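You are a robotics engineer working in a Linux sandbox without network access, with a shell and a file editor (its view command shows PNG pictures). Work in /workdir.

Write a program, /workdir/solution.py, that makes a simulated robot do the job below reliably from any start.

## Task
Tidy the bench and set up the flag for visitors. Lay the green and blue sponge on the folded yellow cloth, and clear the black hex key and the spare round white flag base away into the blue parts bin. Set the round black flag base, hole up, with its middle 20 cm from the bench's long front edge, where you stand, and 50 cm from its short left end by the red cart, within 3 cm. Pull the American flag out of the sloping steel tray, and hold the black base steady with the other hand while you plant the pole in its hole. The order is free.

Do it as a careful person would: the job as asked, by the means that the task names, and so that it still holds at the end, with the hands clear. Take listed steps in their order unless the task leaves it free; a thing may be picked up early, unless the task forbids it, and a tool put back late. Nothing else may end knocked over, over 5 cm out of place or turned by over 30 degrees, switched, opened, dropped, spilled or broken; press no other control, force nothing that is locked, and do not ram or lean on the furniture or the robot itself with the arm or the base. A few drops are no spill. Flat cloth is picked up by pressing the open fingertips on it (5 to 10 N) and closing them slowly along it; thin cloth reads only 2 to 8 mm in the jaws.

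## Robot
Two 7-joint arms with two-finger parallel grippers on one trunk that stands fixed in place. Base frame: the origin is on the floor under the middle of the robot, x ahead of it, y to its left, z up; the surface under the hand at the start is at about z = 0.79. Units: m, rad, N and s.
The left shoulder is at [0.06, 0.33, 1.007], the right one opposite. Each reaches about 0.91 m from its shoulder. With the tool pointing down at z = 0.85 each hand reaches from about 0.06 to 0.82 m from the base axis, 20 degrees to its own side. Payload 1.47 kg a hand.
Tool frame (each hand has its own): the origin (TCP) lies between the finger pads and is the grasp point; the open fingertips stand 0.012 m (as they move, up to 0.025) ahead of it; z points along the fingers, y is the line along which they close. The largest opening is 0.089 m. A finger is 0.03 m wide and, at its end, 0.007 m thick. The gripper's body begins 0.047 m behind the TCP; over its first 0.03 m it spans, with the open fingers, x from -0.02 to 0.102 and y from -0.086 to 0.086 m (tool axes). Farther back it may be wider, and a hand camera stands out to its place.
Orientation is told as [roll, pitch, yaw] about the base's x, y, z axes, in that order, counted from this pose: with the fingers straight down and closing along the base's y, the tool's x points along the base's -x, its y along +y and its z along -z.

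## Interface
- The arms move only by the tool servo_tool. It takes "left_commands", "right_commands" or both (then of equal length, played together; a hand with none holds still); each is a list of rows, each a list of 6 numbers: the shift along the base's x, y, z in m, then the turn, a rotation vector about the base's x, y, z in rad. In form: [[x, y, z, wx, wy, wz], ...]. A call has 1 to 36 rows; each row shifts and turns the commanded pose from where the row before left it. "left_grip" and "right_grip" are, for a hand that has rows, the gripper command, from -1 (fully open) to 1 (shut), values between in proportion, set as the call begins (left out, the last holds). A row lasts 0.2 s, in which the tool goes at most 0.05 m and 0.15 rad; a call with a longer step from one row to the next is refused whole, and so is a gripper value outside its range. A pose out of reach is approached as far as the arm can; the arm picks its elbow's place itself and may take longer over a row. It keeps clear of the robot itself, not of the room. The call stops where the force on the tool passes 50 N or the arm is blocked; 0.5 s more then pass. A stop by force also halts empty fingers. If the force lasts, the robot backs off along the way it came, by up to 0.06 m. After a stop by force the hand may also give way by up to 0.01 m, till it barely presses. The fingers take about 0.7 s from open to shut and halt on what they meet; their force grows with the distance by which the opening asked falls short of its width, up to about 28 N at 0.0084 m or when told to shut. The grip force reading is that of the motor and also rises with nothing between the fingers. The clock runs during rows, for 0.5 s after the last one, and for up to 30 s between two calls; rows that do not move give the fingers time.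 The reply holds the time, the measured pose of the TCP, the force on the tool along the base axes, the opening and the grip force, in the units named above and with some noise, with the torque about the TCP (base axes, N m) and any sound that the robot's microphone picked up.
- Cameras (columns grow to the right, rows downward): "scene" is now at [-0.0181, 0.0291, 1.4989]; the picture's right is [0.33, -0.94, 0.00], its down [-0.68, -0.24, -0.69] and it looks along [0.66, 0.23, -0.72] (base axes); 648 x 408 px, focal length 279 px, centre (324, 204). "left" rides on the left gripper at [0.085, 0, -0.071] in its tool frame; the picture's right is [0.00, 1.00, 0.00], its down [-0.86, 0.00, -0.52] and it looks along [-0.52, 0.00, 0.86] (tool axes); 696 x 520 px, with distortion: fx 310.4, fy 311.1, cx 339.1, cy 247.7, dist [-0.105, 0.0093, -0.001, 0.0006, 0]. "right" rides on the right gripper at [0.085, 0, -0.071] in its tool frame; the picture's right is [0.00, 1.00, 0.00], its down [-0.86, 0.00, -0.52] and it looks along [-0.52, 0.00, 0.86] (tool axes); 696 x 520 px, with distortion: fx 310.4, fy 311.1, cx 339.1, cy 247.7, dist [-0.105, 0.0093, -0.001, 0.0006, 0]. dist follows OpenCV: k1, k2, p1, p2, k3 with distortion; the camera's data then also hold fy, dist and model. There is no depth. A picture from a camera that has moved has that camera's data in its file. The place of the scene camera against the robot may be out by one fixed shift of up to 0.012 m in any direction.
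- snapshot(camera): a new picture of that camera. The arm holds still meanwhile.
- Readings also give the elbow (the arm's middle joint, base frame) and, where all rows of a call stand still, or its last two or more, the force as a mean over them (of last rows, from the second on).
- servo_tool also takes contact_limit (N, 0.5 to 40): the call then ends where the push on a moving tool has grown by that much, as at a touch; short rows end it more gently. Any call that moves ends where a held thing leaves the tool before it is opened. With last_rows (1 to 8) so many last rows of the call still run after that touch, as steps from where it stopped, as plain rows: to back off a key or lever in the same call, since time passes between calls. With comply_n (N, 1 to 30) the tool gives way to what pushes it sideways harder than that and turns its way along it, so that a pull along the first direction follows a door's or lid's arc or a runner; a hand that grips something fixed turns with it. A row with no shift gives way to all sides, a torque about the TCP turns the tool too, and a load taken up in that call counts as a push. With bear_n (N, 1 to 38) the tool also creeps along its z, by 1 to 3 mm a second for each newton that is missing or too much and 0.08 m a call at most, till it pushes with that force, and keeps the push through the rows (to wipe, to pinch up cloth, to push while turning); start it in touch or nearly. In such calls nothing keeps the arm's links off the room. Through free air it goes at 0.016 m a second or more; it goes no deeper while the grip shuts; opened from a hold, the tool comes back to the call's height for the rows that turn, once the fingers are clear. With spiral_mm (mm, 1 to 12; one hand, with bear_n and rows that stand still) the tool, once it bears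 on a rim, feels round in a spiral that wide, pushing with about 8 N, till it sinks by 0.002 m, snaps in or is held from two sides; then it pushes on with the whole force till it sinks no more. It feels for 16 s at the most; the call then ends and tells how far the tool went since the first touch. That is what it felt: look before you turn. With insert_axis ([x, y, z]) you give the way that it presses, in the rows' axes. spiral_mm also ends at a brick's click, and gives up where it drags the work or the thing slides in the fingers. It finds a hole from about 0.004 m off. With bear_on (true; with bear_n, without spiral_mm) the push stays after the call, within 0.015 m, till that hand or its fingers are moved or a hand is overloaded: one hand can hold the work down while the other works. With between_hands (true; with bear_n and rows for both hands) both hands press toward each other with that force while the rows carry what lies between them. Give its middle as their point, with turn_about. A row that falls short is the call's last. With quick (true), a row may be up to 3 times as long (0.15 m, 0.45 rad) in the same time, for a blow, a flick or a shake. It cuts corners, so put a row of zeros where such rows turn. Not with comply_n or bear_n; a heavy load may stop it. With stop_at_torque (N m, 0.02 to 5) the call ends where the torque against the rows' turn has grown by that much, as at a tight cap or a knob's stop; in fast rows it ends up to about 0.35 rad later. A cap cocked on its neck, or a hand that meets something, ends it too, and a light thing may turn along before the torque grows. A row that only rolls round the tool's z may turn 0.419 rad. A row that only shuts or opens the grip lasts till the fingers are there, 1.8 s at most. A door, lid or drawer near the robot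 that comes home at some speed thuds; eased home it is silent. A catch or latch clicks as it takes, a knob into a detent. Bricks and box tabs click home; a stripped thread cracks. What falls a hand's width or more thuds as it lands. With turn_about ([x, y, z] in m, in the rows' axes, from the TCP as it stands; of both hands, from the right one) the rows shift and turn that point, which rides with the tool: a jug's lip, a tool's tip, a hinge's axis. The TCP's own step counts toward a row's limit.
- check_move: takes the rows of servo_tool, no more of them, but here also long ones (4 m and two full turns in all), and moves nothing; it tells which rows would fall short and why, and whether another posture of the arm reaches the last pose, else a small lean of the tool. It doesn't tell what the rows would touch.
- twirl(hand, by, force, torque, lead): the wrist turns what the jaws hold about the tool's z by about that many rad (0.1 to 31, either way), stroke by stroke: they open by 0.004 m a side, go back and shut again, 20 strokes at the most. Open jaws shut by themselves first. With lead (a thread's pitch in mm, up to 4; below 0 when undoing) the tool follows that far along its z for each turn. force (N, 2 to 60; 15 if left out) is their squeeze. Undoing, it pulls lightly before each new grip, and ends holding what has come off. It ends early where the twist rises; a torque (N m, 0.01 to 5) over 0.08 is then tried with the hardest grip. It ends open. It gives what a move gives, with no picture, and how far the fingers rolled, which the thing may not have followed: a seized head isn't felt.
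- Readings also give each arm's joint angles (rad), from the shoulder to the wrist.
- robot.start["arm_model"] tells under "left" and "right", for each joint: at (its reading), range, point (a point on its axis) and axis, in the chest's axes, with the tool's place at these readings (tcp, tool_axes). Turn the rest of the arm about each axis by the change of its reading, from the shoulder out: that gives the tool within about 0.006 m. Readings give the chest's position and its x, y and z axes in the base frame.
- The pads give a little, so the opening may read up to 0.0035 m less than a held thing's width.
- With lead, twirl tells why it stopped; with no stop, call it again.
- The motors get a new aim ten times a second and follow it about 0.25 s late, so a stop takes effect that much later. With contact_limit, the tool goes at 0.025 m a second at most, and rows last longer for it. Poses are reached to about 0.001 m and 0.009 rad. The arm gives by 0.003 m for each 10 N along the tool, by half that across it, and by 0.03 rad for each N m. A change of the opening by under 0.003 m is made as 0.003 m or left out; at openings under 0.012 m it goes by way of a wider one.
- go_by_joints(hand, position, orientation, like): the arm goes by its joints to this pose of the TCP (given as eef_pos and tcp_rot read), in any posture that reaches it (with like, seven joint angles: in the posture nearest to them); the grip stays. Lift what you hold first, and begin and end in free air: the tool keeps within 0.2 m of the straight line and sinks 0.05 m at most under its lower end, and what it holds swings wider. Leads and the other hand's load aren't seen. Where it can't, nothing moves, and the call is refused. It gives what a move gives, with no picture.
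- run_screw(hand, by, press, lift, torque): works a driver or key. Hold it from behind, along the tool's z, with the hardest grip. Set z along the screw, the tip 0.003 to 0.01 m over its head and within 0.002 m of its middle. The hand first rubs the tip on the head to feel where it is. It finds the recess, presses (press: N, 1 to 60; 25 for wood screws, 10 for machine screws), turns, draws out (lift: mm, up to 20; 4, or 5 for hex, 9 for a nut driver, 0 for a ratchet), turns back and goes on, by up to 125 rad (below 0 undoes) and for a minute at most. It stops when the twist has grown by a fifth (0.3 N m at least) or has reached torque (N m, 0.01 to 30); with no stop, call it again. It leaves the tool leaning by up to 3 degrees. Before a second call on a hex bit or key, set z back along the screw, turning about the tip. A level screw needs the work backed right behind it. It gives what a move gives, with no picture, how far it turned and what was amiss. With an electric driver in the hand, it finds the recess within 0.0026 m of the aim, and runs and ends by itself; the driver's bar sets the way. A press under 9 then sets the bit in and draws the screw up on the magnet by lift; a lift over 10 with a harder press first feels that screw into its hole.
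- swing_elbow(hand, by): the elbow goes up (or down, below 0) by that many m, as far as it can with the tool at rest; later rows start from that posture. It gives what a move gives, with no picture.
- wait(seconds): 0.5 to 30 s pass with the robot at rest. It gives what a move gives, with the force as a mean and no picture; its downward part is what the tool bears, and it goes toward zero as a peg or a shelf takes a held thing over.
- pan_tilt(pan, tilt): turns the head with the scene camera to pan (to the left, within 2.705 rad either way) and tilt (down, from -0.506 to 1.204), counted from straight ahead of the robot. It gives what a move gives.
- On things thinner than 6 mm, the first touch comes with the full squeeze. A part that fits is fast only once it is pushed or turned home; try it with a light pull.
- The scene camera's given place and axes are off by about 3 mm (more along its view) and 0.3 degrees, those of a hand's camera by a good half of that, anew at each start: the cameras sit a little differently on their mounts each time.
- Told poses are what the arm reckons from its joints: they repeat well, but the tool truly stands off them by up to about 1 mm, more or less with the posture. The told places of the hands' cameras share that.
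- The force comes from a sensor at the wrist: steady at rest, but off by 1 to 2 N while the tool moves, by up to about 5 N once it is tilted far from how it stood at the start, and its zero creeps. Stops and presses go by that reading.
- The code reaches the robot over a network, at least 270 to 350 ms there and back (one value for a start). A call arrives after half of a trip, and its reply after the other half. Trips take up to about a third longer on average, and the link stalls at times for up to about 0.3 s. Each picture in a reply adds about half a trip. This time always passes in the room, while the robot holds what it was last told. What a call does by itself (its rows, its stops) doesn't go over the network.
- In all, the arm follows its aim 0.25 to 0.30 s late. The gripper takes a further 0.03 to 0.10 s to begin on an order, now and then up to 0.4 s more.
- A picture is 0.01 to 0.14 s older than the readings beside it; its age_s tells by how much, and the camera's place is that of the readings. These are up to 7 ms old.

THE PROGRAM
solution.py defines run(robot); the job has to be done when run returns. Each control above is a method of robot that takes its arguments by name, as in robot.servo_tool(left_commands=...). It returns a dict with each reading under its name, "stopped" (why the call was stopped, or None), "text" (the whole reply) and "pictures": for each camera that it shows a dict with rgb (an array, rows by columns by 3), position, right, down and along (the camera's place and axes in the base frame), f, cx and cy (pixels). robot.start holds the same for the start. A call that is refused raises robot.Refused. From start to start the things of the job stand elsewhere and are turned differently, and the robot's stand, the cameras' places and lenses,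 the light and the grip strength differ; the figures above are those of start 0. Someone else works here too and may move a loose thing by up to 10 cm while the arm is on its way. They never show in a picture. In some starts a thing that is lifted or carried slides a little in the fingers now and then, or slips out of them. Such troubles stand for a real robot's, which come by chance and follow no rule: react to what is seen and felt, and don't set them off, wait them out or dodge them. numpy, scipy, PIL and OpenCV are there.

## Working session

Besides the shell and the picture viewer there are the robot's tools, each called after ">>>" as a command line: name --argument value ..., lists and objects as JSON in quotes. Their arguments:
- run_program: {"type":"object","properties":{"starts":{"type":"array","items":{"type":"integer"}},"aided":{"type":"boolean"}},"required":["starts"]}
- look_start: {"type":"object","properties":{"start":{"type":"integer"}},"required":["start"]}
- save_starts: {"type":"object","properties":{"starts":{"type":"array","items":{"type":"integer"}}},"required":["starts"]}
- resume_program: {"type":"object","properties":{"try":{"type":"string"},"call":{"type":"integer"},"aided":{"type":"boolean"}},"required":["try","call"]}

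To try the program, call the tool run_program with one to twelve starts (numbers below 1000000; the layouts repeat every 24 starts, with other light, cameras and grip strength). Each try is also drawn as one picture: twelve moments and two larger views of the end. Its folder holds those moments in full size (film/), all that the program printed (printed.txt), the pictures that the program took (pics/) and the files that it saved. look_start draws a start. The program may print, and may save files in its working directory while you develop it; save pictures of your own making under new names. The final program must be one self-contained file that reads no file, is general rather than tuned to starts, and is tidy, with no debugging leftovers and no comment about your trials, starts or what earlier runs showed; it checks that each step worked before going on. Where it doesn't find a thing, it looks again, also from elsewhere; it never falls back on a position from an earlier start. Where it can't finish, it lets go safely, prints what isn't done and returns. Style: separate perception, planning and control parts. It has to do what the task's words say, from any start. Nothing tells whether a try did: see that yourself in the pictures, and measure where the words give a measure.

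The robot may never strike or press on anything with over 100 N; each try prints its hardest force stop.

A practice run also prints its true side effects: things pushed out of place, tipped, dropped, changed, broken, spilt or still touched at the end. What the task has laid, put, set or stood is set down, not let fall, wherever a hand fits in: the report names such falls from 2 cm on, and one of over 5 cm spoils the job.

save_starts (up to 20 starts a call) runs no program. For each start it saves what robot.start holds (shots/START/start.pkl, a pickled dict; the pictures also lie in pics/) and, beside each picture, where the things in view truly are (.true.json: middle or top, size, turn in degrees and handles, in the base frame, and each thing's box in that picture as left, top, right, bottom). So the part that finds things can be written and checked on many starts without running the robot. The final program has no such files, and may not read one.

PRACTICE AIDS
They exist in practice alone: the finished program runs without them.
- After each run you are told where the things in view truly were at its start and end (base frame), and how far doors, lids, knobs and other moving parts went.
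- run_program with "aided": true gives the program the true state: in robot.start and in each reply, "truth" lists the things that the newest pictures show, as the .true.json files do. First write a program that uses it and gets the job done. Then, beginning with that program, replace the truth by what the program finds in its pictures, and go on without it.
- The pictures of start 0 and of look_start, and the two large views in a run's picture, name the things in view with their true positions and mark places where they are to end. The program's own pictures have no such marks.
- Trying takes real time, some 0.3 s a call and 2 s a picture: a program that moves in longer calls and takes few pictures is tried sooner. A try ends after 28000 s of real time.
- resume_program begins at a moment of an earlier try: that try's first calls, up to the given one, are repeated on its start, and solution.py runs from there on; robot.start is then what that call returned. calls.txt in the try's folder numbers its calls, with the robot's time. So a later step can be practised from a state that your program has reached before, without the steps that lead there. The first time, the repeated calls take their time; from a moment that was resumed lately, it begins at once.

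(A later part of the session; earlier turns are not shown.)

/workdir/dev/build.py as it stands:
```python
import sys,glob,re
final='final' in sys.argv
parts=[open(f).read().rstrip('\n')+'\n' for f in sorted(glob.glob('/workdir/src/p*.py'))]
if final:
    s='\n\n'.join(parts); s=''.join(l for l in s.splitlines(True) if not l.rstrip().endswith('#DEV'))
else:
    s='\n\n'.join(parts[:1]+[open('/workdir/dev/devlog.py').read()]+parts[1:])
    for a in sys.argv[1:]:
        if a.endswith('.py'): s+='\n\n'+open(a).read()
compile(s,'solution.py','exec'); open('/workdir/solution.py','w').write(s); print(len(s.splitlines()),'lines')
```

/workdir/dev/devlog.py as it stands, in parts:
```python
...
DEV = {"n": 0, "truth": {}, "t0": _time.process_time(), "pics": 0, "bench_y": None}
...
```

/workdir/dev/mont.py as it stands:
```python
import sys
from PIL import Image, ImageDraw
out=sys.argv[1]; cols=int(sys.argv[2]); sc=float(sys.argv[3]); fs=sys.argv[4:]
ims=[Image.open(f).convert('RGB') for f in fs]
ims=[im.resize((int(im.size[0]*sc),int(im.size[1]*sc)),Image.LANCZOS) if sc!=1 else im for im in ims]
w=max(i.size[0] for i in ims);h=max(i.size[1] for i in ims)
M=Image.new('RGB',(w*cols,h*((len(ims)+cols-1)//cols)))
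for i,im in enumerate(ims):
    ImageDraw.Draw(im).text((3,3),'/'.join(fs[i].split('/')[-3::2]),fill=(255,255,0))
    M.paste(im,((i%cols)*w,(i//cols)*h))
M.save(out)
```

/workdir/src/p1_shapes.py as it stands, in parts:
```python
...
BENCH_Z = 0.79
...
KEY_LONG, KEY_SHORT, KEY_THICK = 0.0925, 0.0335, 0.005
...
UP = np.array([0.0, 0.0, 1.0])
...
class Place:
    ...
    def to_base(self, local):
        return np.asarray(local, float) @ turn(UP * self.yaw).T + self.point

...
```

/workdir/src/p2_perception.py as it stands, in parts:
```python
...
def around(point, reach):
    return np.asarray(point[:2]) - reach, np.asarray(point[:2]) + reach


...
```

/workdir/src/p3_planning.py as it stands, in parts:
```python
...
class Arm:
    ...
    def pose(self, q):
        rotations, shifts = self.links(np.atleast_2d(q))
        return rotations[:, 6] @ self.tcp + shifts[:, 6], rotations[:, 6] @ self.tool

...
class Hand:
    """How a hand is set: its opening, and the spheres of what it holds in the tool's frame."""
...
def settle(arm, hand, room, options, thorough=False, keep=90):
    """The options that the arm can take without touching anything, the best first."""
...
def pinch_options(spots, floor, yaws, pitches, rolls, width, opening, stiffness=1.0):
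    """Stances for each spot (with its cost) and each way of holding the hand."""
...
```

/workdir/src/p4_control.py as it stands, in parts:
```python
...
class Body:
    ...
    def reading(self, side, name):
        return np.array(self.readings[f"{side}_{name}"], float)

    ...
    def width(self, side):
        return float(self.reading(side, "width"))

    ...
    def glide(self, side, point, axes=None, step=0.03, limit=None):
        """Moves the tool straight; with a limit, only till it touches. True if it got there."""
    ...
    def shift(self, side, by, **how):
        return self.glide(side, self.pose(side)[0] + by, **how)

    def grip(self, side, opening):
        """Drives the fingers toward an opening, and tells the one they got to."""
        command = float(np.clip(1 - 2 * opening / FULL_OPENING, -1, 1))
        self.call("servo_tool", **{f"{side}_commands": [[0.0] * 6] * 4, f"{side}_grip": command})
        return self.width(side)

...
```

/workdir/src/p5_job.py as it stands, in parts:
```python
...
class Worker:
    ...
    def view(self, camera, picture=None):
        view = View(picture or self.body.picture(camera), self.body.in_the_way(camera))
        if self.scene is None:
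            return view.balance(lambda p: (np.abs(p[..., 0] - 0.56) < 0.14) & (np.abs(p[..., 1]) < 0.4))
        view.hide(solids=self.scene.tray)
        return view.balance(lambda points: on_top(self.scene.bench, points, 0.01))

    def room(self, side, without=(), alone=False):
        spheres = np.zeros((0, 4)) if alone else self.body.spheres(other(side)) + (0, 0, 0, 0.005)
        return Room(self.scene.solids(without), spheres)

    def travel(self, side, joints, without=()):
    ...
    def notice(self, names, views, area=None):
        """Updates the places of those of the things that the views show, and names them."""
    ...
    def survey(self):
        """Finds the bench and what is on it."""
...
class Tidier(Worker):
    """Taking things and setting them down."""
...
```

>>> run_program --starts '[0,1]' --aided true

```text
start 0: the program ran to its end; ended at 174 s after 87 calls; force stops 0; side effects: none; picture: runs/004_start0/film.png
truly, at the start (base frame, m): sponge middle [0.713, 0.174, 0.806]; folded cleaning cloth middle [0.478, 0.298, 0.8], turned -106.0 degrees; flag desk stand middle [0.668, 0.011, 0.806], turned 26.0 degrees; demo bench top [0.69, -0.16, 0.79], turned -90.0 degrees; small american flag middle [0.778, 0.282, 1.081], turned 124.0 degrees; black stand's hole top [0.668, 0.011, 0.797], turned 26.0 degrees; flag desk stand middle [0.651, 0.325, 0.806], turned -115.0 degrees; parts bin middle [0.361, 0.103, 0.822], turned -3.0 degrees; hex key middle [0.622, 0.125, 0.792], turned 82.0 degrees
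truly, at the end (base frame, m): sponge middle [0.502, 0.236, 0.826]; folded cleaning cloth middle [0.478, 0.298, 0.8], turned -106.0 degrees; flag desk stand middle [0.668, 0.011, 0.806], turned 26.0 degrees; demo bench top [0.69, -0.16, 0.79], turned -90.0 degrees; small american flag middle [0.778, 0.282, 1.081], turned 124.0 degrees; black stand's hole top [0.668, 0.011, 0.797], turned 26.0 degrees; flag desk stand middle [0.651, 0.325, 0.806], turned -115.0 degrees; parts bin middle [0.361, 0.103, 0.822], turned -3.0 degrees; hex key middle [0.637, 0.122, 0.792], turned 84.0 degrees; washer middle [0.384, 0.127, 0.795], turned 87.0 degrees; nut middle [0.382, 0.082, 0.798], turned 87.0 degrees; flag cloth middle [0.797, 0.341, 1.105], its own corners [[0.775, 0.289, 1.092], [0.807, 0.379, 1.024], [0.879, 0.346, 1.088], [0.776, 0.314, 1.189]], 35% lying open; bolt middle [0.346, 0.104, 0.803], turned 87.0 degrees; locating pin middle [0.648, -0.197, 0.845], turned -90.0 degrees; locating pin middle [0.648, -0.215, 0.845], turned -90.0 degrees; pin block middle [0.63, -0.224, 0.803], turned -90.0 degrees
truly, parts that move: kitchen scale tare button slides from 0 (shut) to 2 (open) mm: -0 at the start, -0 to -0 on the way, -0 at the end
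67]    snap left
[ 67] seen key [0.6359 0.1185 0.79  ] yaw 82 q 0.99 1 err [-1.3 -3.3] tyaw 82.0 tilt 0
[ 68]    servo l  p [0.6364 0.1272 0.9281] w 0.026 gf 0.1 F [-0.5  0.2 -0.2] t 137.0 cpu 28  
[ 69]    servo l {'contact_limit': 4} p [0.6369 0.1271 0.8565] w 0.026 gf 0.1 F [-0.3  0.4  0.1] t 141.4 cpu 28  
[ 70]    snap left
[ 70] seen key [0.6354 0.1165 0.79  ] yaw 82 q 0.73 1 err [-1.8 -5.3] tyaw 82.0 tilt 0
[ 71]    servo l {'contact_limit': 4} p [0.6366 0.1256 0.823 ] w 0.026 gf 0.0 F [-0.6  0.5  0. ] t 144.8 cpu 29  
[ 72]    servo l {'contact_limit': 3} p [0.6372 0.1245 0.8177] w 0.026 gf 0.3 F [-0.8  0.2  0.2] t 147.3 cpu 29 STOP stopped in row 9 (left hand): the force on the tool changed by as much as was asked; the commanded pose now lies on the row's line, as far along as the tool got 
[ 73]    servo l  p [0.6371 0.1246 0.819 ] w 0.026 gf 0.1 F [-0.3  0.4 -0.3] t 148.3 cpu 29  
[ 74]    snap left
[ 74] seen key None
[ 75]    servo l {'left_grip': 1.0} p [0.638  0.124  0.8214] w 0.0 gf 21.9 F [0.  0.2 3.9] t 151.3 cpu 29  
[ 76]    servo l {'left_grip': 0.42} p [0.6378 0.1238 0.8222] w 0.026 gf 0.1 F [-0.9  0.   1.5] t 153.6 cpu 29  
[ 77]    servo l  p [0.6362 0.1289 0.9241] w 0.026 gf 0.0 F [-0.4  0.1 -0.3] t 155.3 cpu 29  
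[ 78]    snap left
[ 78] seen key [0.6514 0.116  0.79  ] yaw 84 q 1.00 1 err [-0.9 -3.4] tyaw 84.0 tilt 0
[ 78] PLAN key left  cost 0.35 [0.6523 0.1246 0.8181] z [ 0.02  0.17 -0.98] x [-0.1  -0.98 -0.17] back [0.   0.   0.11] q [ 0.41  0.62 -0.02  1.28 -0.16  1.29 -1.23]
[ 79]    go_by r  p [ 0.3302 -0.5701  1.157 ] w 0.0889 gf 0.1 F [ 0.2  0.1 -0.4] t 161.7 cpu 34  
[ 80]    servo l {'left_grip': 0.42} p [0.6362 0.1285 0.9244] w 0.026 gf 0.0 F [-0.2  0.   0. ] t 163.4 cpu 34  
[ 81]    go_by l  p [0.6523 0.1247 0.928 ] w 0.026 gf 0.1 F [-0.2  0.8 -0.3] t 164.6 cpu 34  
[ 82]    snap left
[ 82] seen key [0.6514 0.115  0.79  ] yaw 84 q 1.00 1 err [-0.9 -4.4] tyaw 84.0 tilt 0
[ 83]    servo l  p [0.6524 0.1232 0.9284] w 0.026 gf 0.0 F [-0.3  0.5  0. ] t 166.4 cpu 34  
[ 84]    servo l {'contact_limit': 4} p [0.6524 0.1234 0.8559] w 0.026 gf 0.0 F [-0.2  0.7  0.1] t 170.8 cpu 34  
[ 85]    snap left
[ 85] seen key [0.5369 0.25   0.79  ] yaw 256 q 0.76 -1 err [-115.4  130.6] tyaw 84.0 tilt 0
[ 86]    servo l  p [0.6525 0.1244 0.9278] w 0.026 gf 0.1 F [-0.5  0.4 -0.3] t 173.0 cpu 35  
[ 87]    snap left
[ 87] seen key [0.6514 0.115  0.79  ] yaw 84 q 1.00 1 err [-0.9 -4.4] tyaw 84.0 tilt 0
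MISHAP the hex key could not be taken

start 1: the program ran to its end; ended at 230 s after 103 calls; force stops 0; side effects: none; picture: runs/004_start1/film.png
truly, at the start (base frame, m): sponge middle [0.764, 0.03, 0.806]; folded cleaning cloth middle [0.442, 0.288, 0.8], turned 21.0 degrees; flag desk stand middle [0.644, -0.125, 0.806], turned 175.0 degrees; demo bench top [0.69, -0.26, 0.79], turned -90.0 degrees; small american flag middle [0.778, 0.182, 1.081], turned 124.0 degrees; black stand's hole top [0.644, -0.125, 0.797], turned 175.0 degrees; flag desk stand middle [0.661, 0.286, 0.806], turned -117.0 degrees; parts bin middle [0.378, -0.139, 0.822], turned 100.0 degrees; hex key middle [0.502, 0.089, 0.792], turned 34.0 degrees; bolt middle [0.381, -0.154, 0.803], turned -170.0 degrees; nut middle [0.394, -0.114, 0.798], turned -170.0 degrees; washer middle [0.349, -0.122, 0.795], turned -170.0 degrees
truly, at the end (base frame, m): sponge middle [0.443, 0.278, 0.826]; folded cleaning cloth middle [0.442, 0.288, 0.8], turned 21.0 degrees; flag desk stand middle [0.644, -0.125, 0.806], turned 175.0 degrees; demo bench top [0.69, -0.26, 0.79], turned -90.0 degrees; small american flag middle [0.778, 0.182, 1.081], turned 124.0 degrees; black stand's hole top [0.644, -0.125, 0.797], turned 175.0 degrees; flag desk stand middle [0.661, 0.286, 0.806], turned -117.0 degrees; parts bin middle [0.378, -0.139, 0.822], turned 100.0 degrees; hex key middle [0.506, 0.085, 0.792], turned 27.0 degrees; nut middle [0.394, -0.114, 0.798], turned -170.0 degrees; washer middle [0.349, -0.122, 0.795], turned -170.0 degrees; bolt middle [0.381, -0.154, 0.803], turned -170.0 degrees; flag cloth middle [0.797, 0.241, 1.105], its own corners [[0.775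, 0.189, 1.092], [0.807, 0.28, 1.024], [0.879, 0.246, 1.088], [0.776, 0.214, 1.189]], 35% lying open; pin block middle [0.63, -0.31, 0.803], turned -90.0 degrees
truly, parts that move: kitchen scale tare button slides from 0 (shut) to 2 (open) mm: -0 at the start, -0 to -0 on the way, -0 at the end
0.1] t 191.1 cpu 35  
[ 84]    snap right
[ 84] seen key [0.5061 0.0827 0.79  ] yaw 30 q 0.92 1 err [ 1.2 -2.4] tyaw 30.0 tilt 0
[ 85]    servo r {'right_grip': 1.0} p [0.5142 0.0884 0.8219] w 0.0 gf 15.0 F [-0.1 -0.9  4.1] t 194.3 cpu 36  
[ 86]    servo r {'right_grip': 0.42} p [0.5142 0.0884 0.8221] w 0.026 gf 0.1 F [-0.6 -0.6 -0.1] t 196.7 cpu 36  
[ 87]    servo r  p [0.5127 0.0862 0.9249] w 0.026 gf 0.0 F [-0.1 -0.9  0. ] t 198.5 cpu 36  
[ 88]    snap right
[ 88] seen key [0.5076 0.0827 0.79  ] yaw 28 q 0.97 1 err [ 1.9 -1.2] tyaw 29.0 tilt 0
[ 88] PLAN key right  cost 0.32 [0.5141 0.0862 0.8181] z [-0.15 -0.08 -0.98] x [ 0.87  0.47 -0.17] back [0.   0.   0.11] q [0.73 0.72 0.   1.1  0.04 1.49 0.23]
[ 89]    go_by l  p [0.33   0.5701 1.1567] w 0.0764 gf 0.1 F [ 0.   0.1 -0.4] t 205.5 cpu 41  
[ 90]    servo r {'right_grip': 0.42} p [0.5126 0.0862 0.9248] w 0.026 gf 0.1 F [ 0.  -0.9 -0.1] t 207.2 cpu 41  
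[ 91]    go_by r  p [0.5146 0.0861 0.9281] w 0.026 gf 0.0 F [-0.1 -0.4  0.1] t 208.4 cpu 41  
[ 92]    snap right
[ 92] seen key [0.5076 0.0827 0.79  ] yaw 28 q 0.99 1 err [ 1.9 -1.2] tyaw 29.0 tilt 0
[ 93]    servo r  p [0.5138 0.0867 0.9282] w 0.026 gf 0.0 F [-0.1 -0.6 -0.2] t 210.3 cpu 41  
[ 94]    servo r {'contact_limit': 4} p [0.5135 0.0867 0.8561] w 0.026 gf 0.1 F [ 0.1 -0.7 -0.1] t 214.9 cpu 41  
[ 95]    snap right
[ 95] seen key [0.5076 0.0827 0.79  ] yaw 28 q 0.99 1 err [ 1.9 -1.2] tyaw 29.0 tilt 0
[ 96]    servo r {'contact_limit': 4} p [0.5142 0.0857 0.8223] w 0.026 gf 0.0 F [ 0.2 -0.7 -0.1] t 218.5 cpu 42  
[ 97]    servo r {'contact_limit': 3} p [0.5144 0.0858 0.818 ] w 0.026 gf 0.1 F [-0.1 -0.9  0.3] t 221.1 cpu 42 STOP stopped in row 9 (right hand): the force on the tool changed by as much as was asked; the commanded pose now lies on the row's line, as far along as the tool got 
[ 98]    servo r  p [0.5145 0.086  0.819 ] w 0.026 gf 0.0 F [ 0.1 -0.6  0. ] t 222.3 cpu 42  
[ 99]    snap right
[ 99] seen key [0.5071 0.0817 0.79  ] yaw 28 q 0.90 1 err [ 1.4 -2.2] tyaw 29.0 tilt 0
[100]    servo r {'right_grip': 1.0} p [0.5148 0.0873 0.8219] w 0.0 gf 15.1 F [0.2 0.2 3.9] t 225.1 cpu 42  
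[101]    servo r {'right_grip': 0.42} p [0.5149 0.0876 0.8227] w 0.026 gf 0.0 F [-0.4  0.   1.7] t 227.4 cpu 42  
[102]    servo r  p [0.5136 0.0846 0.9238] w 0.026 gf 0.1 F [-0.2 -0.9 -0.2] t 229.1 cpu 42  
[103]    snap right
[103] seen key [0.4906 0.2387 0.79  ] yaw 28 q 1.00 1 err [-21.6 168. ] tyaw 27.0 tilt 0
MISHAP the hex key could not be taken
```

```bash
cd /workdir; cut -c1-230 runs/004_start0/printed.txt | head -95
```

```text
[  0] bench [0.3108 0.5322 0.79  ] -0.25 goal [0.5086 0.0314 0.79  ]
[  0] seen bin [0.3604 0.0995 0.79  ] yaw 266 q 0.94 None err [-0.6 -3.5] tyaw -3.0 tilt 0
[  0] seen cloth [0.4743 0.2942 0.79  ] yaw 71 q 0.87 None err [-3.7 -3.8] tyaw -106.0 tilt 0
[  0] seen block [ 0.6278 -0.223   0.79  ] yaw 0 q 0.68 None 
[  0] seen scale [ 0.8243 -0.2024  0.79  ] yaw -0 q 0.91 None 
[  0] seen sponge [0.7171 0.1753 0.79  ] yaw 60 q 0.89 (0.089, 0.06, 0.032) err [4.1 1.3] tyaw None tilt None
[  0] seen white [0.6507 0.3228 0.79  ] yaw 0 q 1.00 None err [-0.3 -2.2] tyaw -115.0 tilt 0
[  0] seen black [0.6652 0.0103 0.79  ] yaw 0 q 0.97 None err [-2.8 -0.7] tyaw 26.0 tilt 0
[  0] seen key [0.6344 0.1205 0.79  ] yaw 83 q 1.00 1 err [-2.8 -1.3] tyaw 82.0 tilt 0
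[  1]    go_by l  p [0.33   0.5701 1.1569] w 0.0889 gf 0.0 F [-0.4  0.1  0. ] t 6.8 cpu 3  
[  2]    go_by r  p [ 0.33   -0.5702  1.157 ] w 0.0889 gf 0.0 F [ 0.  -0.1  0.3] t 10.4 cpu 3  
[  2] PLAN sponge left  cost 0.85 [0.7157 0.173  0.8219] z [ 0.25  0.43 -0.87] x [-0.43 -0.75 -0.5 ] back [-0.0358 -0.0619  0.11  ] q [ 0.56  0.68 -0.08  1.27 -0.5   1.23 -1.42]
[  3]    go_by r  p [ 0.3303 -0.5705  1.1569] w 0.0889 gf 0.1 F [ 0.1 -0.1 -0.2] t 12.7 cpu 5  
[  4]    servo l {'left_grip': -0.89} p [0.3303 0.5698 1.157 ] w 0.084 gf 0.1 F [-0.2  0.1 -0.3] t 14.6 cpu 5  
[  5]    go_by l  p [0.4376 0.3116 1.1698] w 0.084 gf 0.1 F [-0.3  0.   0. ] t 17.4 cpu 5  
[  6]    go_by l  p [0.6799 0.1109 0.9314] w 0.084 gf 0.1 F [-0.4  0.3  0.1] t 19.5 cpu 5  
[  7]    snap left
[  7] seen sponge [0.7224 0.1888 0.79  ] yaw 61 q 0.89 (0.089, 0.06, 0.032) err [ 9.4 14.8] tyaw None tilt None
[  8]    servo l  p [0.68   0.1112 0.9324] w 0.084 gf 0.1 F [-0.6 -0.2  0.1] t 21.1 cpu 5  
[  9]    snap left
[  9] seen sponge [0.7232 0.1894 0.79  ] yaw 61 q 0.89 (0.089, 0.06, 0.032) err [10.2 15.4] tyaw None tilt None
[  9] PLAN sponge left  cost 1.3 [0.7196 0.1884 0.8259] z [ 0.37  0.36 -0.86] x [-0.42 -0.76 -0.5 ] back [-0.0535 -0.0512  0.11  ] q [ 0.56  0.46 -0.13  1.63 -0.57  0.94 -1.34]
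[ 10]    go_by r  p [ 0.3303 -0.5701  1.157 ] w 0.0889 gf 0.1 F [ 0.1  0.  -0.1] t 24.1 cpu 7  
[ 11]    servo l {'left_grip': -0.89} p [0.68   0.1112 0.9324] w 0.084 gf 0.0 F [-0.3 -0.3  0.1] t 25.8 cpu 7  
[ 12]    go_by l  p [0.6662 0.1379 0.936 ] w 0.084 gf 0.1 F [0.  0.  0.2] t 27.2 cpu 7  
[ 13]    snap left
[ 13] seen sponge [0.7219 0.1857 0.79  ] yaw 64 q 0.92 (0.089, 0.06, 0.032) err [ 8.9 11.7] tyaw None tilt None
[ 14]    servo l  p [0.6647 0.1328 0.9357] w 0.084 gf 0.0 F [-0.3  0.   0.1] t 28.8 cpu 7  
[ 15]    servo l {'contact_limit': 4} p [0.6999 0.166  0.8648] w 0.084 gf 0.0 F [-0.4  0.   0.3] t 34.0 cpu 7  
[ 16]    snap left
[ 16] seen sponge [0.7236 0.191  0.79  ] yaw 61 q 0.90 (0.089, 0.06, 0.032) err [10.6 17. ] tyaw None tilt None
[ 17]    servo l {'contact_limit': 4} p [0.7192 0.1908 0.8264] w 0.084 gf 0.0 F [-0.3 -0.3  0.1] t 38.0 cpu 7  
[ 18]    snap left
[ 18] seen sponge None
[ 19]    servo l {'left_grip': 0.1} p [0.7199 0.1902 0.8297] w 0.0421 gf 6.4 F [-0.9 -0.3  3.8] t 40.7 cpu 7  
[ 20]    servo l  p [0.7191 0.1904 0.8362] w 0.0416 gf 5.2 F [-0.6 -0.1  0.4] t 42.1 cpu 7  
[ 21]    servo l  p [0.6663 0.1387 0.9364] w 0.0411 gf 5.1 F [-0.7  0.   0. ] t 44.7 cpu 7  
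[ 21] PLAN sponge set left  cost 0.05 [0.4719 0.2912 0.8477] z [ 0.06  0.52 -0.85] x [ 0.18 -0.85 -0.5 ] back [0.   0.   0.12] q [ 0.26 -0.1   0.1   2.2  -0.55  1.24 -0.81]
[ 22]    go_by l  p [0.4718 0.2914 0.9674] w 0.0411 gf 5.6 F [-0.6  0.2  0.2] t 46.9 cpu 8  
[ 23]    snap left
[ 23] seen cloth [0.4882 0.2464 0.79  ] yaw 99 q 0.63 None err [ 10.2 -51.6] tyaw -106.0 tilt 0
[ 23] PLAN sponge set left  cost 0.02 [0.4883 0.2427 0.8477] z [-0.29  0.43 -0.85] x [ 0.68 -0.53 -0.5 ] back [0.   0.   0.12] q [ 0.36  0.25  0.02  1.73 -0.3   1.62 -0.28]
[ 24]    go_by l  p [0.4886 0.2423 0.9677] w 0.0411 gf 4.9 F [-0.8  0.5  0. ] t 49.5 cpu 8  
[ 25]    snap left
[ 25] seen cloth None
[ 26]    servo l  p [0.4883 0.2434 0.9677] w 0.0411 gf 5.4 F [-0.6  0.3 -0.1] t 51.2 cpu 8  
[ 27]    servo l {'contact_limit': 4} p [0.4878 0.243  0.8712] w 0.0411 gf 5.5 F [-0.7  0.6 -0.3] t 56.8 cpu 8  
[ 28]    servo l {'contact_limit': 2.5} p [0.4885 0.2426 0.8531] w 0.0416 gf 6.5 F [-0.4  0.7  1.1] t 60.9 cpu 8 STOP stopped in row 17 (left hand): the force on the tool changed by as much as was asked; the commanded pose now lie
[ 28] set down at 0.0054
[ 29]    servo l {'left_grip': -0.71} p [0.4882 0.2427 0.8528] w 0.0757 gf 0.1 F [-0.5  0.8 -0.4] t 63.0 cpu 8  
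[ 30]    servo l  p [0.4876 0.2432 0.8823] w 0.0757 gf 0.0 F [-0.4  0.7 -0.1] t 64.6 cpu 8  
[ 31]    servo l  p [0.4885 0.2425 0.9674] w 0.0757 gf 0.0 F [-0.7  0.6 -0.5] t 66.0 cpu 8  
[ 32]    snap left
[ 32] PLAN key left  cost 0.35 [0.6354 0.129  0.8181] z [ 0.02  0.17 -0.98] x [-0.12 -0.98 -0.17] back [0.   0.   0.11] q [ 0.41  0.55 -0.02  1.4  -0.17  1.25 -1.24]
[ 33]    go_by r  p [ 0.3302 -0.5701  1.157 ] w 0.0889 gf 0.1 F [ 0.1  0.2 -0.1] t 71.0 cpu 12  
[ 34]    servo l {'left_grip': 0.42} p [0.4885 0.2426 0.968 ] w 0.026 gf 0.2 F [-0.8  0.6 -0.2] t 73.1 cpu 12  
[ 35]    go_by l  p [0.6352 0.1286 0.9275] w 0.026 gf 0.1 F [-0.3  0.7 -0.3] t 75.2 cpu 12  
[ 36]    snap left
[ 36] seen key [0.6359 0.117  0.79  ] yaw 82 q 0.98 1 err [-1.3 -4.8] tyaw 82.0 tilt 0
[ 37]    servo l  p [0.6371 0.1258 0.9293] w 0.026 gf 0.1 F [-0.7  0.5 -0.2] t 77.0 cpu 12  
[ 38]    servo l {'contact_limit': 4} p [0.6368 0.126  0.8562] w 0.026 gf 0.2 F [-0.6  0.3 -0.2] t 81.6 cpu 12  
[ 39]    snap left
[ 39] seen key None
[ 40]    servo l  p [0.6352 0.129  0.928 ] w 0.026 gf 0.0 F [-0.8  0.4  0. ] t 83.9 cpu 12  
[ 41]    snap left
[ 41] seen key [0.6359 0.1175 0.79  ] yaw 82 q 0.98 1 err [-1.3 -4.3] tyaw 82.0 tilt 0
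[ 41] PLAN key left  cost 0.35 [0.6371 0.126  0.8181] z [ 0.02  0.17 -0.98] x [-0.13 -0.98 -0.17] back [0.   0.   0.11] q [ 0.41  0.56 -0.02  1.39 -0.17  1.25 -1.25]
[ 42]    go_by r  p [ 0.3302 -0.5701  1.157 ] w 0.0889 gf 0.1 F [ 0.2 -0.1  0. ] t 90.2 cpu 17  
[ 43]    servo l {'left_grip': 0.42} p [0.6353 0.129  0.9278] w 0.026 gf 0.1 F [-0.9  0.3  0. ] t 91.8 cpu 17  
[ 44]    go_by l  p [0.6375 0.1261 0.9281] w 0.026 gf 0.0 F [-0.4  0.4 -0.1] t 92.9 cpu 17  
[ 45]    snap left
[ 45] seen key [0.6359 0.1185 0.79  ] yaw 82 q 0.99 1 err [-1.3 -3.3] tyaw 82.0 tilt 0
[ 46]    servo l  p [0.6361 0.1271 0.9278] w 0.026 gf 0.0 F [-0.6  0.4 -0.2] t 94.7 cpu 17  
[ 47]    servo l {'contact_limit': 4} p [0.638  0.1272 0.8562] w 0.026 gf 0.1 F [-0.6  0.5 -0.1] t 99.1 cpu 17  
[ 48]    snap left
[ 48] seen key None
[ 49]    servo l  p [0.6376 0.1263 0.9281] w 0.026 gf 0.1 F [-0.2  0.4  0.2] t 101.5 cpu 18  
[ 50]    snap left
[ 50] seen key [0.6389 0.117  0.79  ] yaw 82 q 0.97 1 err [ 1.7 -4.8] tyaw 82.0 tilt 0
[ 50] PLAN key left  cost 0.35 [0.6401 0.1255 0.8181] z [ 0.02  0.17 -0.98] x [-0.14 -0.97 -0.17] back [0.   0.   0.11] q [ 0.41  0.57 -0.02  1.37 -0.17  1.25 -1.26]
[ 51]    go_by r  p [ 0.3302 -0.5701  1.157 ] w 0.0889 gf 0.1 F [ 0.3 -0.1 -0.1] t 107.9 cpu 23  
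[ 52]    servo l {'left_grip': 0.42} p [0.6375 0.1261 0.9281] w 0.026 gf 0.0 F [-0.3  0.5 -0.2] t 109.5 cpu 23  
[ 53]    go_by l  p [0.6405 0.1254 0.9286] w 0.026 gf 0.0 F [-0.4  0.5 -0.2] t 110.6 cpu 23  
[ 54]    snap left
[ 54] seen key [0.6359 0.117  0.79  ] yaw 82 q 0.99 1 err [-1.3 -4.8] tyaw 82.0 tilt 0
[ 55]    servo l  p [0.6368 0.1256 0.9282] w 0.026 gf 0.2 F [-0.6  0.4 -0.1] t 112.6 cpu 23  
[ 56]    servo l {'contact_limit': 4} p [0.637  0.1261 0.855 ] w 0.026 gf 0.0 F [-0.6  0.6 -0.7] t 117.0 cpu 23  
[ 57]    snap left
[ 57] seen key [0.6354 0.116  0.79  ] yaw 83 q 0.73 1 err [-1.8 -5.8] tyaw 82.0 tilt 0
[ 58]    servo l {'contact_limit': 4} p [0.6354 0.1242 0.8236] w 0.026 gf 0.0 F [-0.6  0.3 -0.2] t 120.3 cpu 23  
[ 59]    servo l {'contact_limit': 3} p [0.6368 0.1239 0.8177] w 0.026 gf 0.1 F [-0.7  0.5  0.4] t 123.1 cpu 23 STOP stopped in row 10 (left hand): the force on the tool changed by as much as was asked; the commanded pose now lies
[ 60]    servo l  p [0.6368 0.1238 0.8188] w 0.026 gf 0.0 F [-0.4  0.1 -0.1] t 124.1 cpu 23  
[ 61]    snap left
[ 61] seen key [0.5344 0.249  0.79  ] yaw 248 q 0.71 -1 err [-102.8  127.2] tyaw 82.0 tilt 0
[ 62]    servo l  p [0.6394 0.1256 0.9275] w 0.026 gf 0.0 F [-0.7  0.2 -0.4] t 126.4 cpu 24  
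```

View /workdir/runs/004_start0/film.png

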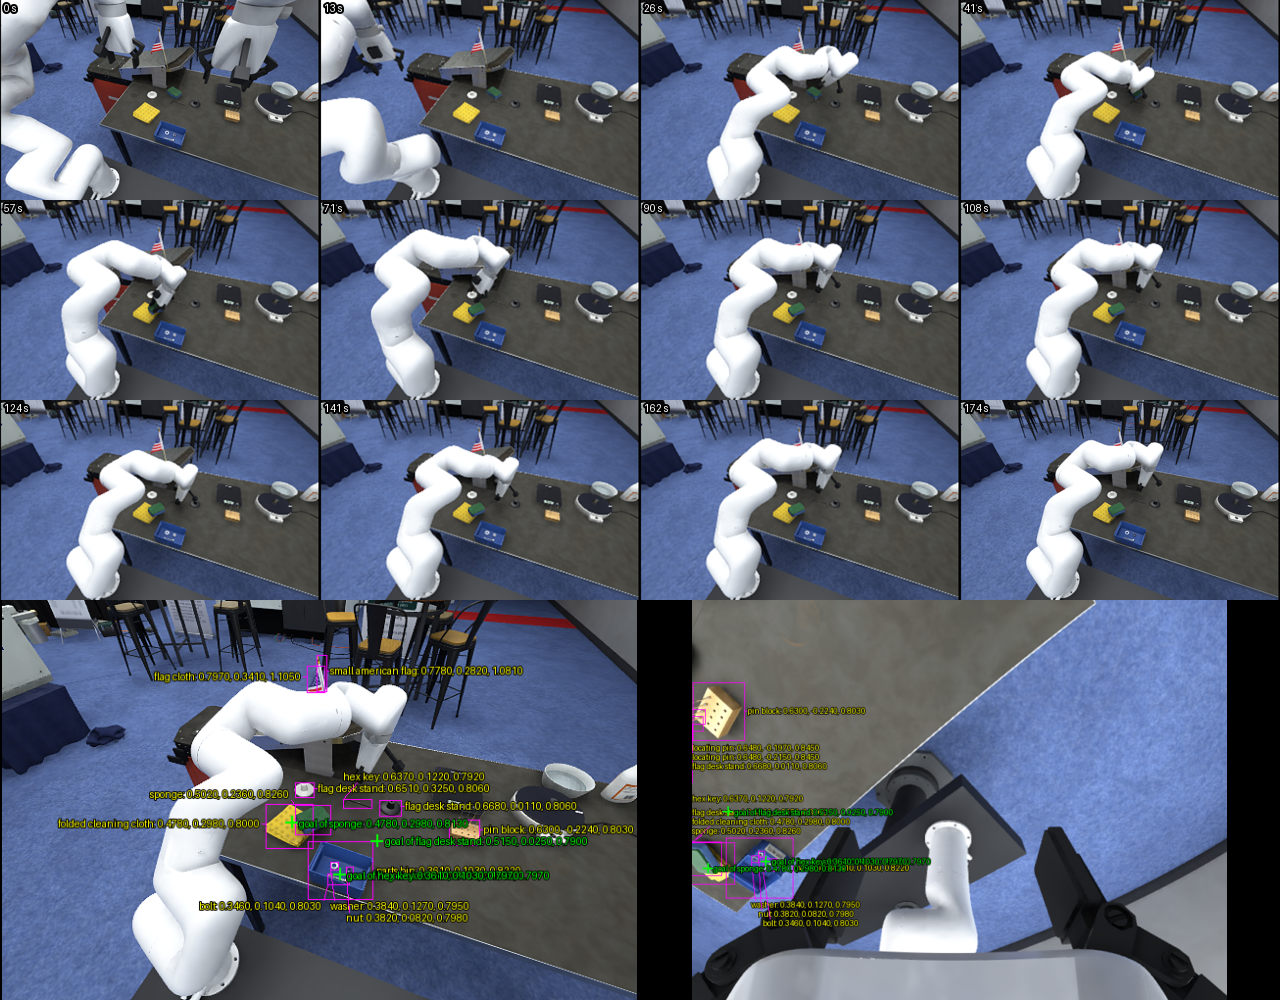

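```bash
cd /workdir; ls runs/004_start0/pics | grep png | tr '\n' ' '; cd runs/004_start0/pics; python3 /workdir/dev/mont.py /tmp/a.png 3 0.8 $(ls *left.png | sed -n '2p;5p;6p;7p;8p;10p;11p;18p;22p')
```

```text
000_left.png 000_right.png 000_scene.png 010_left.png 012_left.png 017_left.png 021_left.png 023_left.png 030_left.png 032_left.png 041_left.png 046_left.png 050_left.png 053_left.png 058_left.png 062_left.png 064_left.png 069_left.png 073_left.png 078_left.png 080_left.png 085_left.png 089_left.png 093_left.png 098_left.png 103_left.png 107_left.png 109_left.png 
```

View /tmp/a.png

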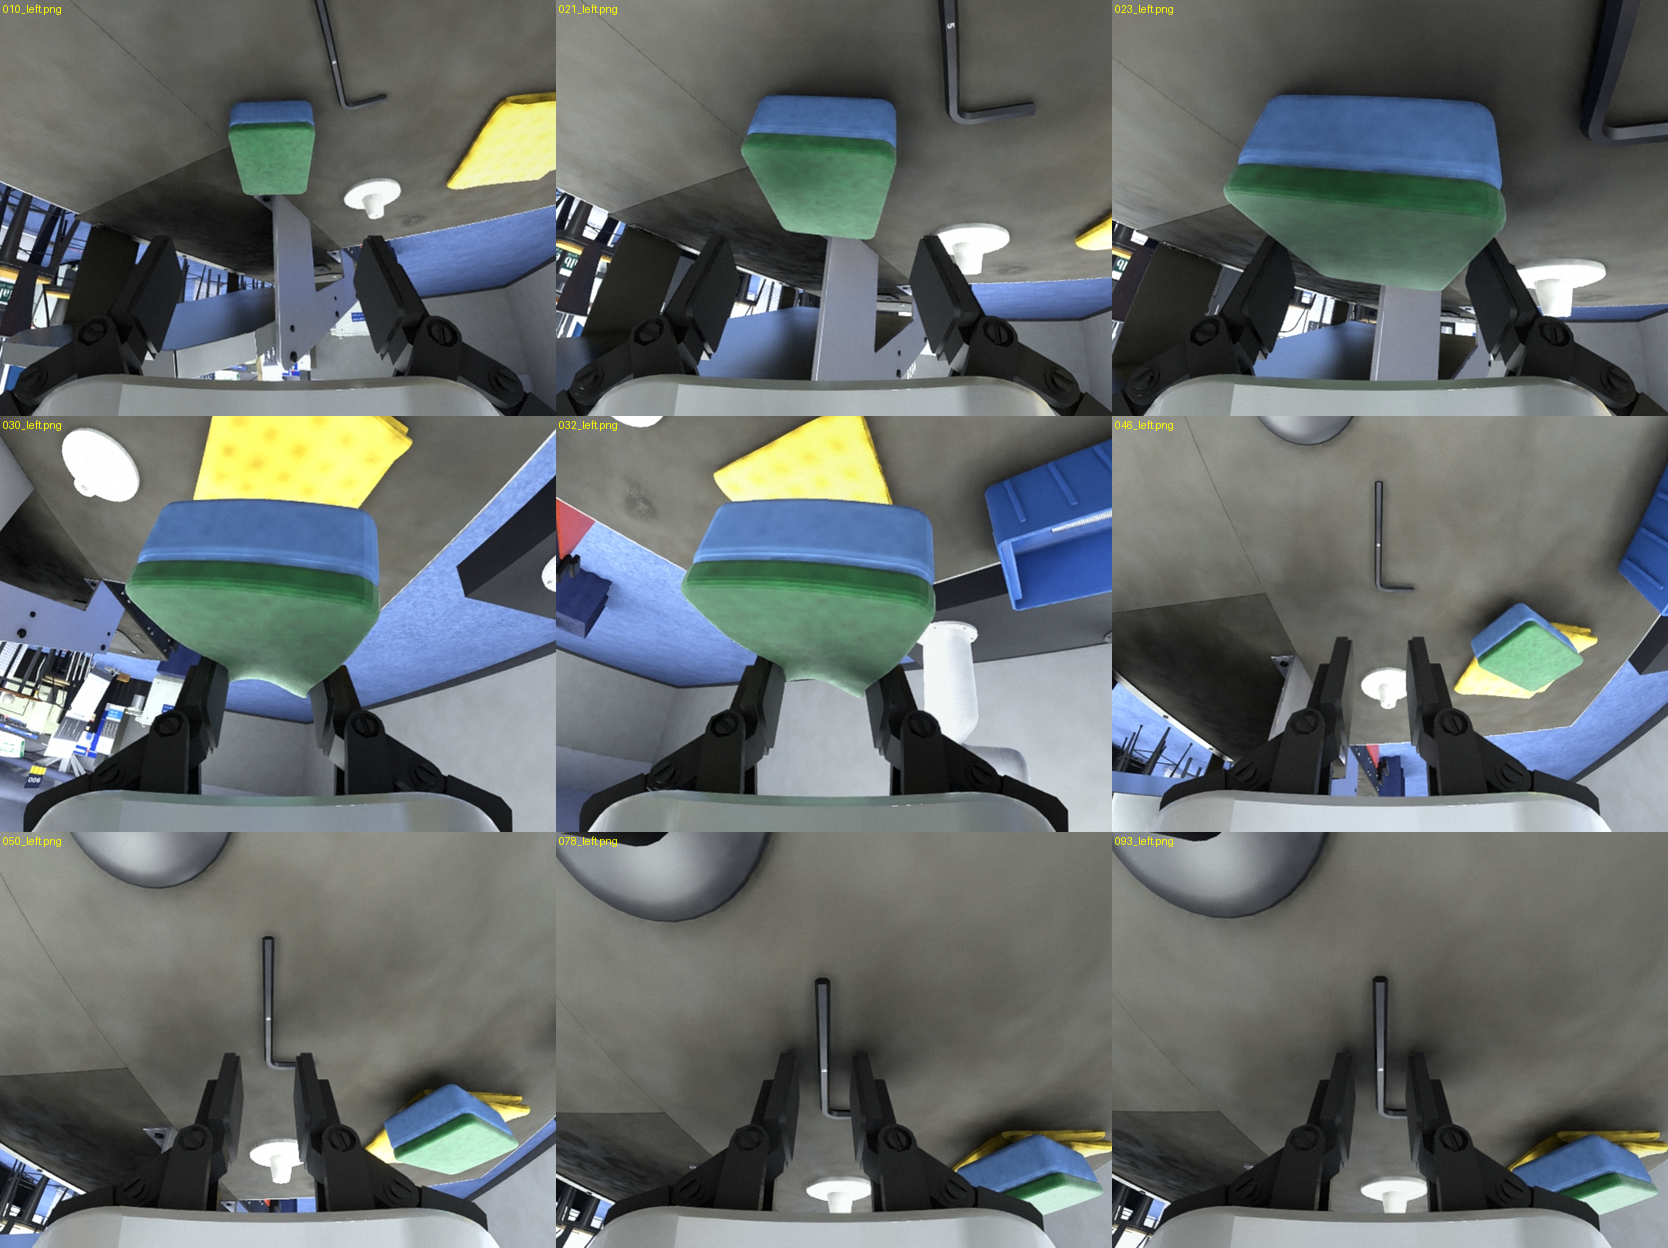

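```bash
cd /workdir; cat > dev/exp1.py <<'EOF'
def run(robot):
    job = Tidier(robot); job.survey(); b = job.body; side = "left"
    b.grip(side, 0.026)
    for pitch, press in ((0, 0.0), (0, 0.001), (10, 0.0), (10, 0.0012), (20, 0.0), (20, 0.0012), (30, 0.0012), (40, 0.0012), (-20, 0.0012)):
        for rep in range(2):
            place = job.scene.places["key"]
            opts = pinch_options([(place.to_base((0.008, 0, 0)), 0)], BENCH_Z, (place.yaw, place.yaw + np.pi), (pitch,), (0,), KEY_THICK, 0.026)
            st = settle(b.arms[side], Hand(0.026), job.room(side, ("key",)), opts)
            if not st: print("none", pitch); break
            g = st[0]; job.travel(side, g.joints)
            if rep == 0: job.notice(["key"], [job.view(side)], around(place.point, 0.08))
        if not st: continue
        b.glide(side, g.point + g.back, g.axes)
        b.glide(side, g.point + UP * 0.006, g.axes, step=0.02)
        b.glide(side, g.point - UP * 0.004, step=0.001, limit=3)
        z0 = b.pose(side)[0][2]
        if press: b.shift(side, -UP * press)
        z1, f1 = b.pose(side)[0][2], b.reading(side, "ft_force")[2]
        w = b.grip(side, 0.0); z2, f2 = b.pose(side)[0][2], b.reading(side, "ft_force")[2]
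        b.shift(side, UP * 0.03, step=0.01); w2 = b.width(side); job.view(side)
        print("RESULT pitch", pitch, "press", press, "touch-plan", round(z0 - g.point[2], 4), "pressed", round(z1 - z0, 4), f1, "shut", round(z2 - z0, 4), f2, "w", w, w2, DEV["truth"]["key"])
        b.glide(side, g.point + UP * 0.002, step=0.003, limit=3); b.grip(side, 0.026); b.shift(side, g.back)
        job.notice(["key"], [job.view(side)], around(place.point, 0.08))
EOF
python3 dev/build.py dev/exp1.py
```

```text
1459 lines
```

>>> run_program --starts '[1]' --aided true

```text
start 1: the program ran to its end; ended at 208 s after 122 calls; force stops 0; side effects: none; picture: runs/005_start1/film.png
truly, at the start (base frame, m): sponge middle [0.764, 0.03, 0.806]; folded cleaning cloth middle [0.442, 0.288, 0.8], turned 21.0 degrees; flag desk stand middle [0.644, -0.125, 0.806], turned 175.0 degrees; demo bench top [0.69, -0.26, 0.79], turned -90.0 degrees; small american flag middle [0.778, 0.182, 1.081], turned 124.0 degrees; black stand's hole top [0.644, -0.125, 0.797], turned 175.0 degrees; flag desk stand middle [0.661, 0.286, 0.806], turned -117.0 degrees; parts bin middle [0.378, -0.139, 0.822], turned 100.0 degrees; hex key middle [0.502, 0.089, 0.792], turned 34.0 degrees; bolt middle [0.381, -0.154, 0.803], turned -170.0 degrees; nut middle [0.394, -0.114, 0.798], turned -170.0 degrees; washer middle [0.349, -0.122, 0.795], turned -170.0 degrees
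truly, at the end (base frame, m): sponge middle [0.764, 0.03, 0.806]; folded cleaning cloth middle [0.442, 0.288, 0.8], turned 21.0 degrees; flag desk stand middle [0.644, -0.125, 0.806], turned 175.0 degrees; demo bench top [0.69, -0.26, 0.79], turned -90.0 degrees; small american flag middle [0.778, 0.182, 1.081], turned 124.0 degrees; black stand's hole top [0.644, -0.125, 0.797], turned 175.0 degrees; flag desk stand middle [0.661, 0.286, 0.806], turned -117.0 degrees; parts bin middle [0.378, -0.139, 0.822], turned 100.0 degrees; hex key middle [0.49, 0.104, 0.792], turned 34.0 degrees; nut middle [0.394, -0.114, 0.798], turned -170.0 degrees; washer middle [0.349, -0.122, 0.795], turned -170.0 degrees; bolt middle [0.381, -0.154, 0.803], turned -170.0 degrees; flag cloth middle [0.797, 0.241, 1.105], its own corners [[0.775, 0.189, 1.092], [0.807, 0.28, 1.024], [0.879, 0.246, 1.088], [0.776, 0.214, 1.189]], 35% lying open; locating pin middle [0.648, -0.283, 0.845], turned -90.0 degrees; locating pin middle [0.648, -0.301, 0.845], turned -90.0 degrees; pin block middle [0.63, -0.31, 0.803], turned -90.0 degrees
4 0.1    0.818 ] w 0.0064 gf 19.5 F [ 0.5 -0.5  1.8] t 176.9 cpu 9  
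[104]    servo l  p [0.5174 0.1007 0.8475] w 0.0064 gf 20.1 F [-0.1  0.  -1.3] t 178.7 cpu 9  
[105]    snap left
RESULT pitch 40 press 0.0012 touch-plan -0.0005 pressed 0.0 1.9 shut -0.0002 1.8 w 0.0064 0.0064 {'name': 'hex key', 'centre': [0.492, 0.101, 0.822], 'size': [0.095, 0.036, 0.005], 'yaw': 35.0, 'tilt': 0, 'foot_top_z': [0.819, 0.824], 'handles': [[0.493, 0.083, 0.822]]}
[106]    servo l {'contact_limit': 3} p [0.5176 0.0996 0.8201] w 0.0064 gf 19.6 F [-0.1  0.2 -1. ] t 182.0 cpu 9  
[107]    servo l {'left_grip': 0.42} p [0.5177 0.0997 0.8203] w 0.026 gf 0.1 F [-0.2  0.2 -0.8] t 183.9 cpu 9  
[108]    servo l  p [0.5179 0.0996 0.9301] w 0.026 gf 0.1 F [-0.1  0.2 -1.2] t 185.6 cpu 9  
[109]    snap left
[109] seen key None
[110]    go_by l  p [0.5112 0.0963 0.9286] w 0.026 gf 0.1 F [ 0.   0.3 -0.2] t 188.6 cpu 10  
[111]    snap left
[111] seen key [0.5006 0.0917 0.79  ] yaw 35 q 0.97 1 err [0.3 4.8] tyaw 36.0 tilt 0
[112]    servo l  p [0.5069 0.0958 0.9284] w 0.026 gf 0.0 F [ 0.1  0.2 -0.3] t 190.6 cpu 10  
[113]    servo l  p [0.5074 0.096  0.8249] w 0.026 gf 0.1 F [ 0.   0.1 -0.3] t 192.7 cpu 10  
[114]    servo l {'contact_limit': 3} p [0.5074 0.0962 0.8186] w 0.026 gf 0.1 F [ 0.1 -0.1  0.4] t 195.4 cpu 10 STOP stopped in row 9 (left hand): the force on the tool changed by as much as was asked; the commanded pose now lies on the row's line, as far along as the tool got 
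[115]    servo l  p [0.5075 0.0961 0.8185] w 0.0256 gf 0.1 F [-0.2  0.5  2.2] t 196.5 cpu 10  
[116]    servo l {'left_grip': 1.0} p [0.5072 0.096  0.8183] w 0.006 gf 19.8 F [ 0.5 -0.7  2.4] t 198.4 cpu 10  
[117]    servo l  p [0.5068 0.0965 0.8476] w 0.006 gf 19.8 F [-0.1 -0.1 -0.5] t 200.2 cpu 10  
[118]    snap left
RESULT pitch -20 press 0.0012 touch-plan 0.0001 pressed -0.0001 2.2 shut -0.0003 2.4 w 0.006 0.006 {'name': 'hex key', 'centre': [0.49, 0.104, 0.822], 'size': [0.095, 0.036, 0.005], 'yaw': 34.0, 'tilt': 0, 'foot_top_z': [0.819, 0.824], 'handles': [[0.491, 0.086, 0.822]]}
[119]    servo l {'contact_limit': 3} p [0.5074 0.0965 0.82  ] w 0.006 gf 20.1 F [ 0.   0.2 -0.4] t 203.7 cpu 10  
[120]    servo l {'left_grip': 0.42} p [0.5074 0.0964 0.8201] w 0.026 gf 0.0 F [ 0.2  0.1 -0.1] t 205.8 cpu 10  
[121]    servo l  p [0.5066 0.0962 0.9305] w 0.026 gf 0.2 F [ 0.   0.3 -0.1] t 207.5 cpu 10  
[122]    snap left
[122] seen key [0.4961 0.0932 0.79  ] yaw 34 q 0.95 1 err [-1.8  2.6] tyaw 34.0 tilt 0
```

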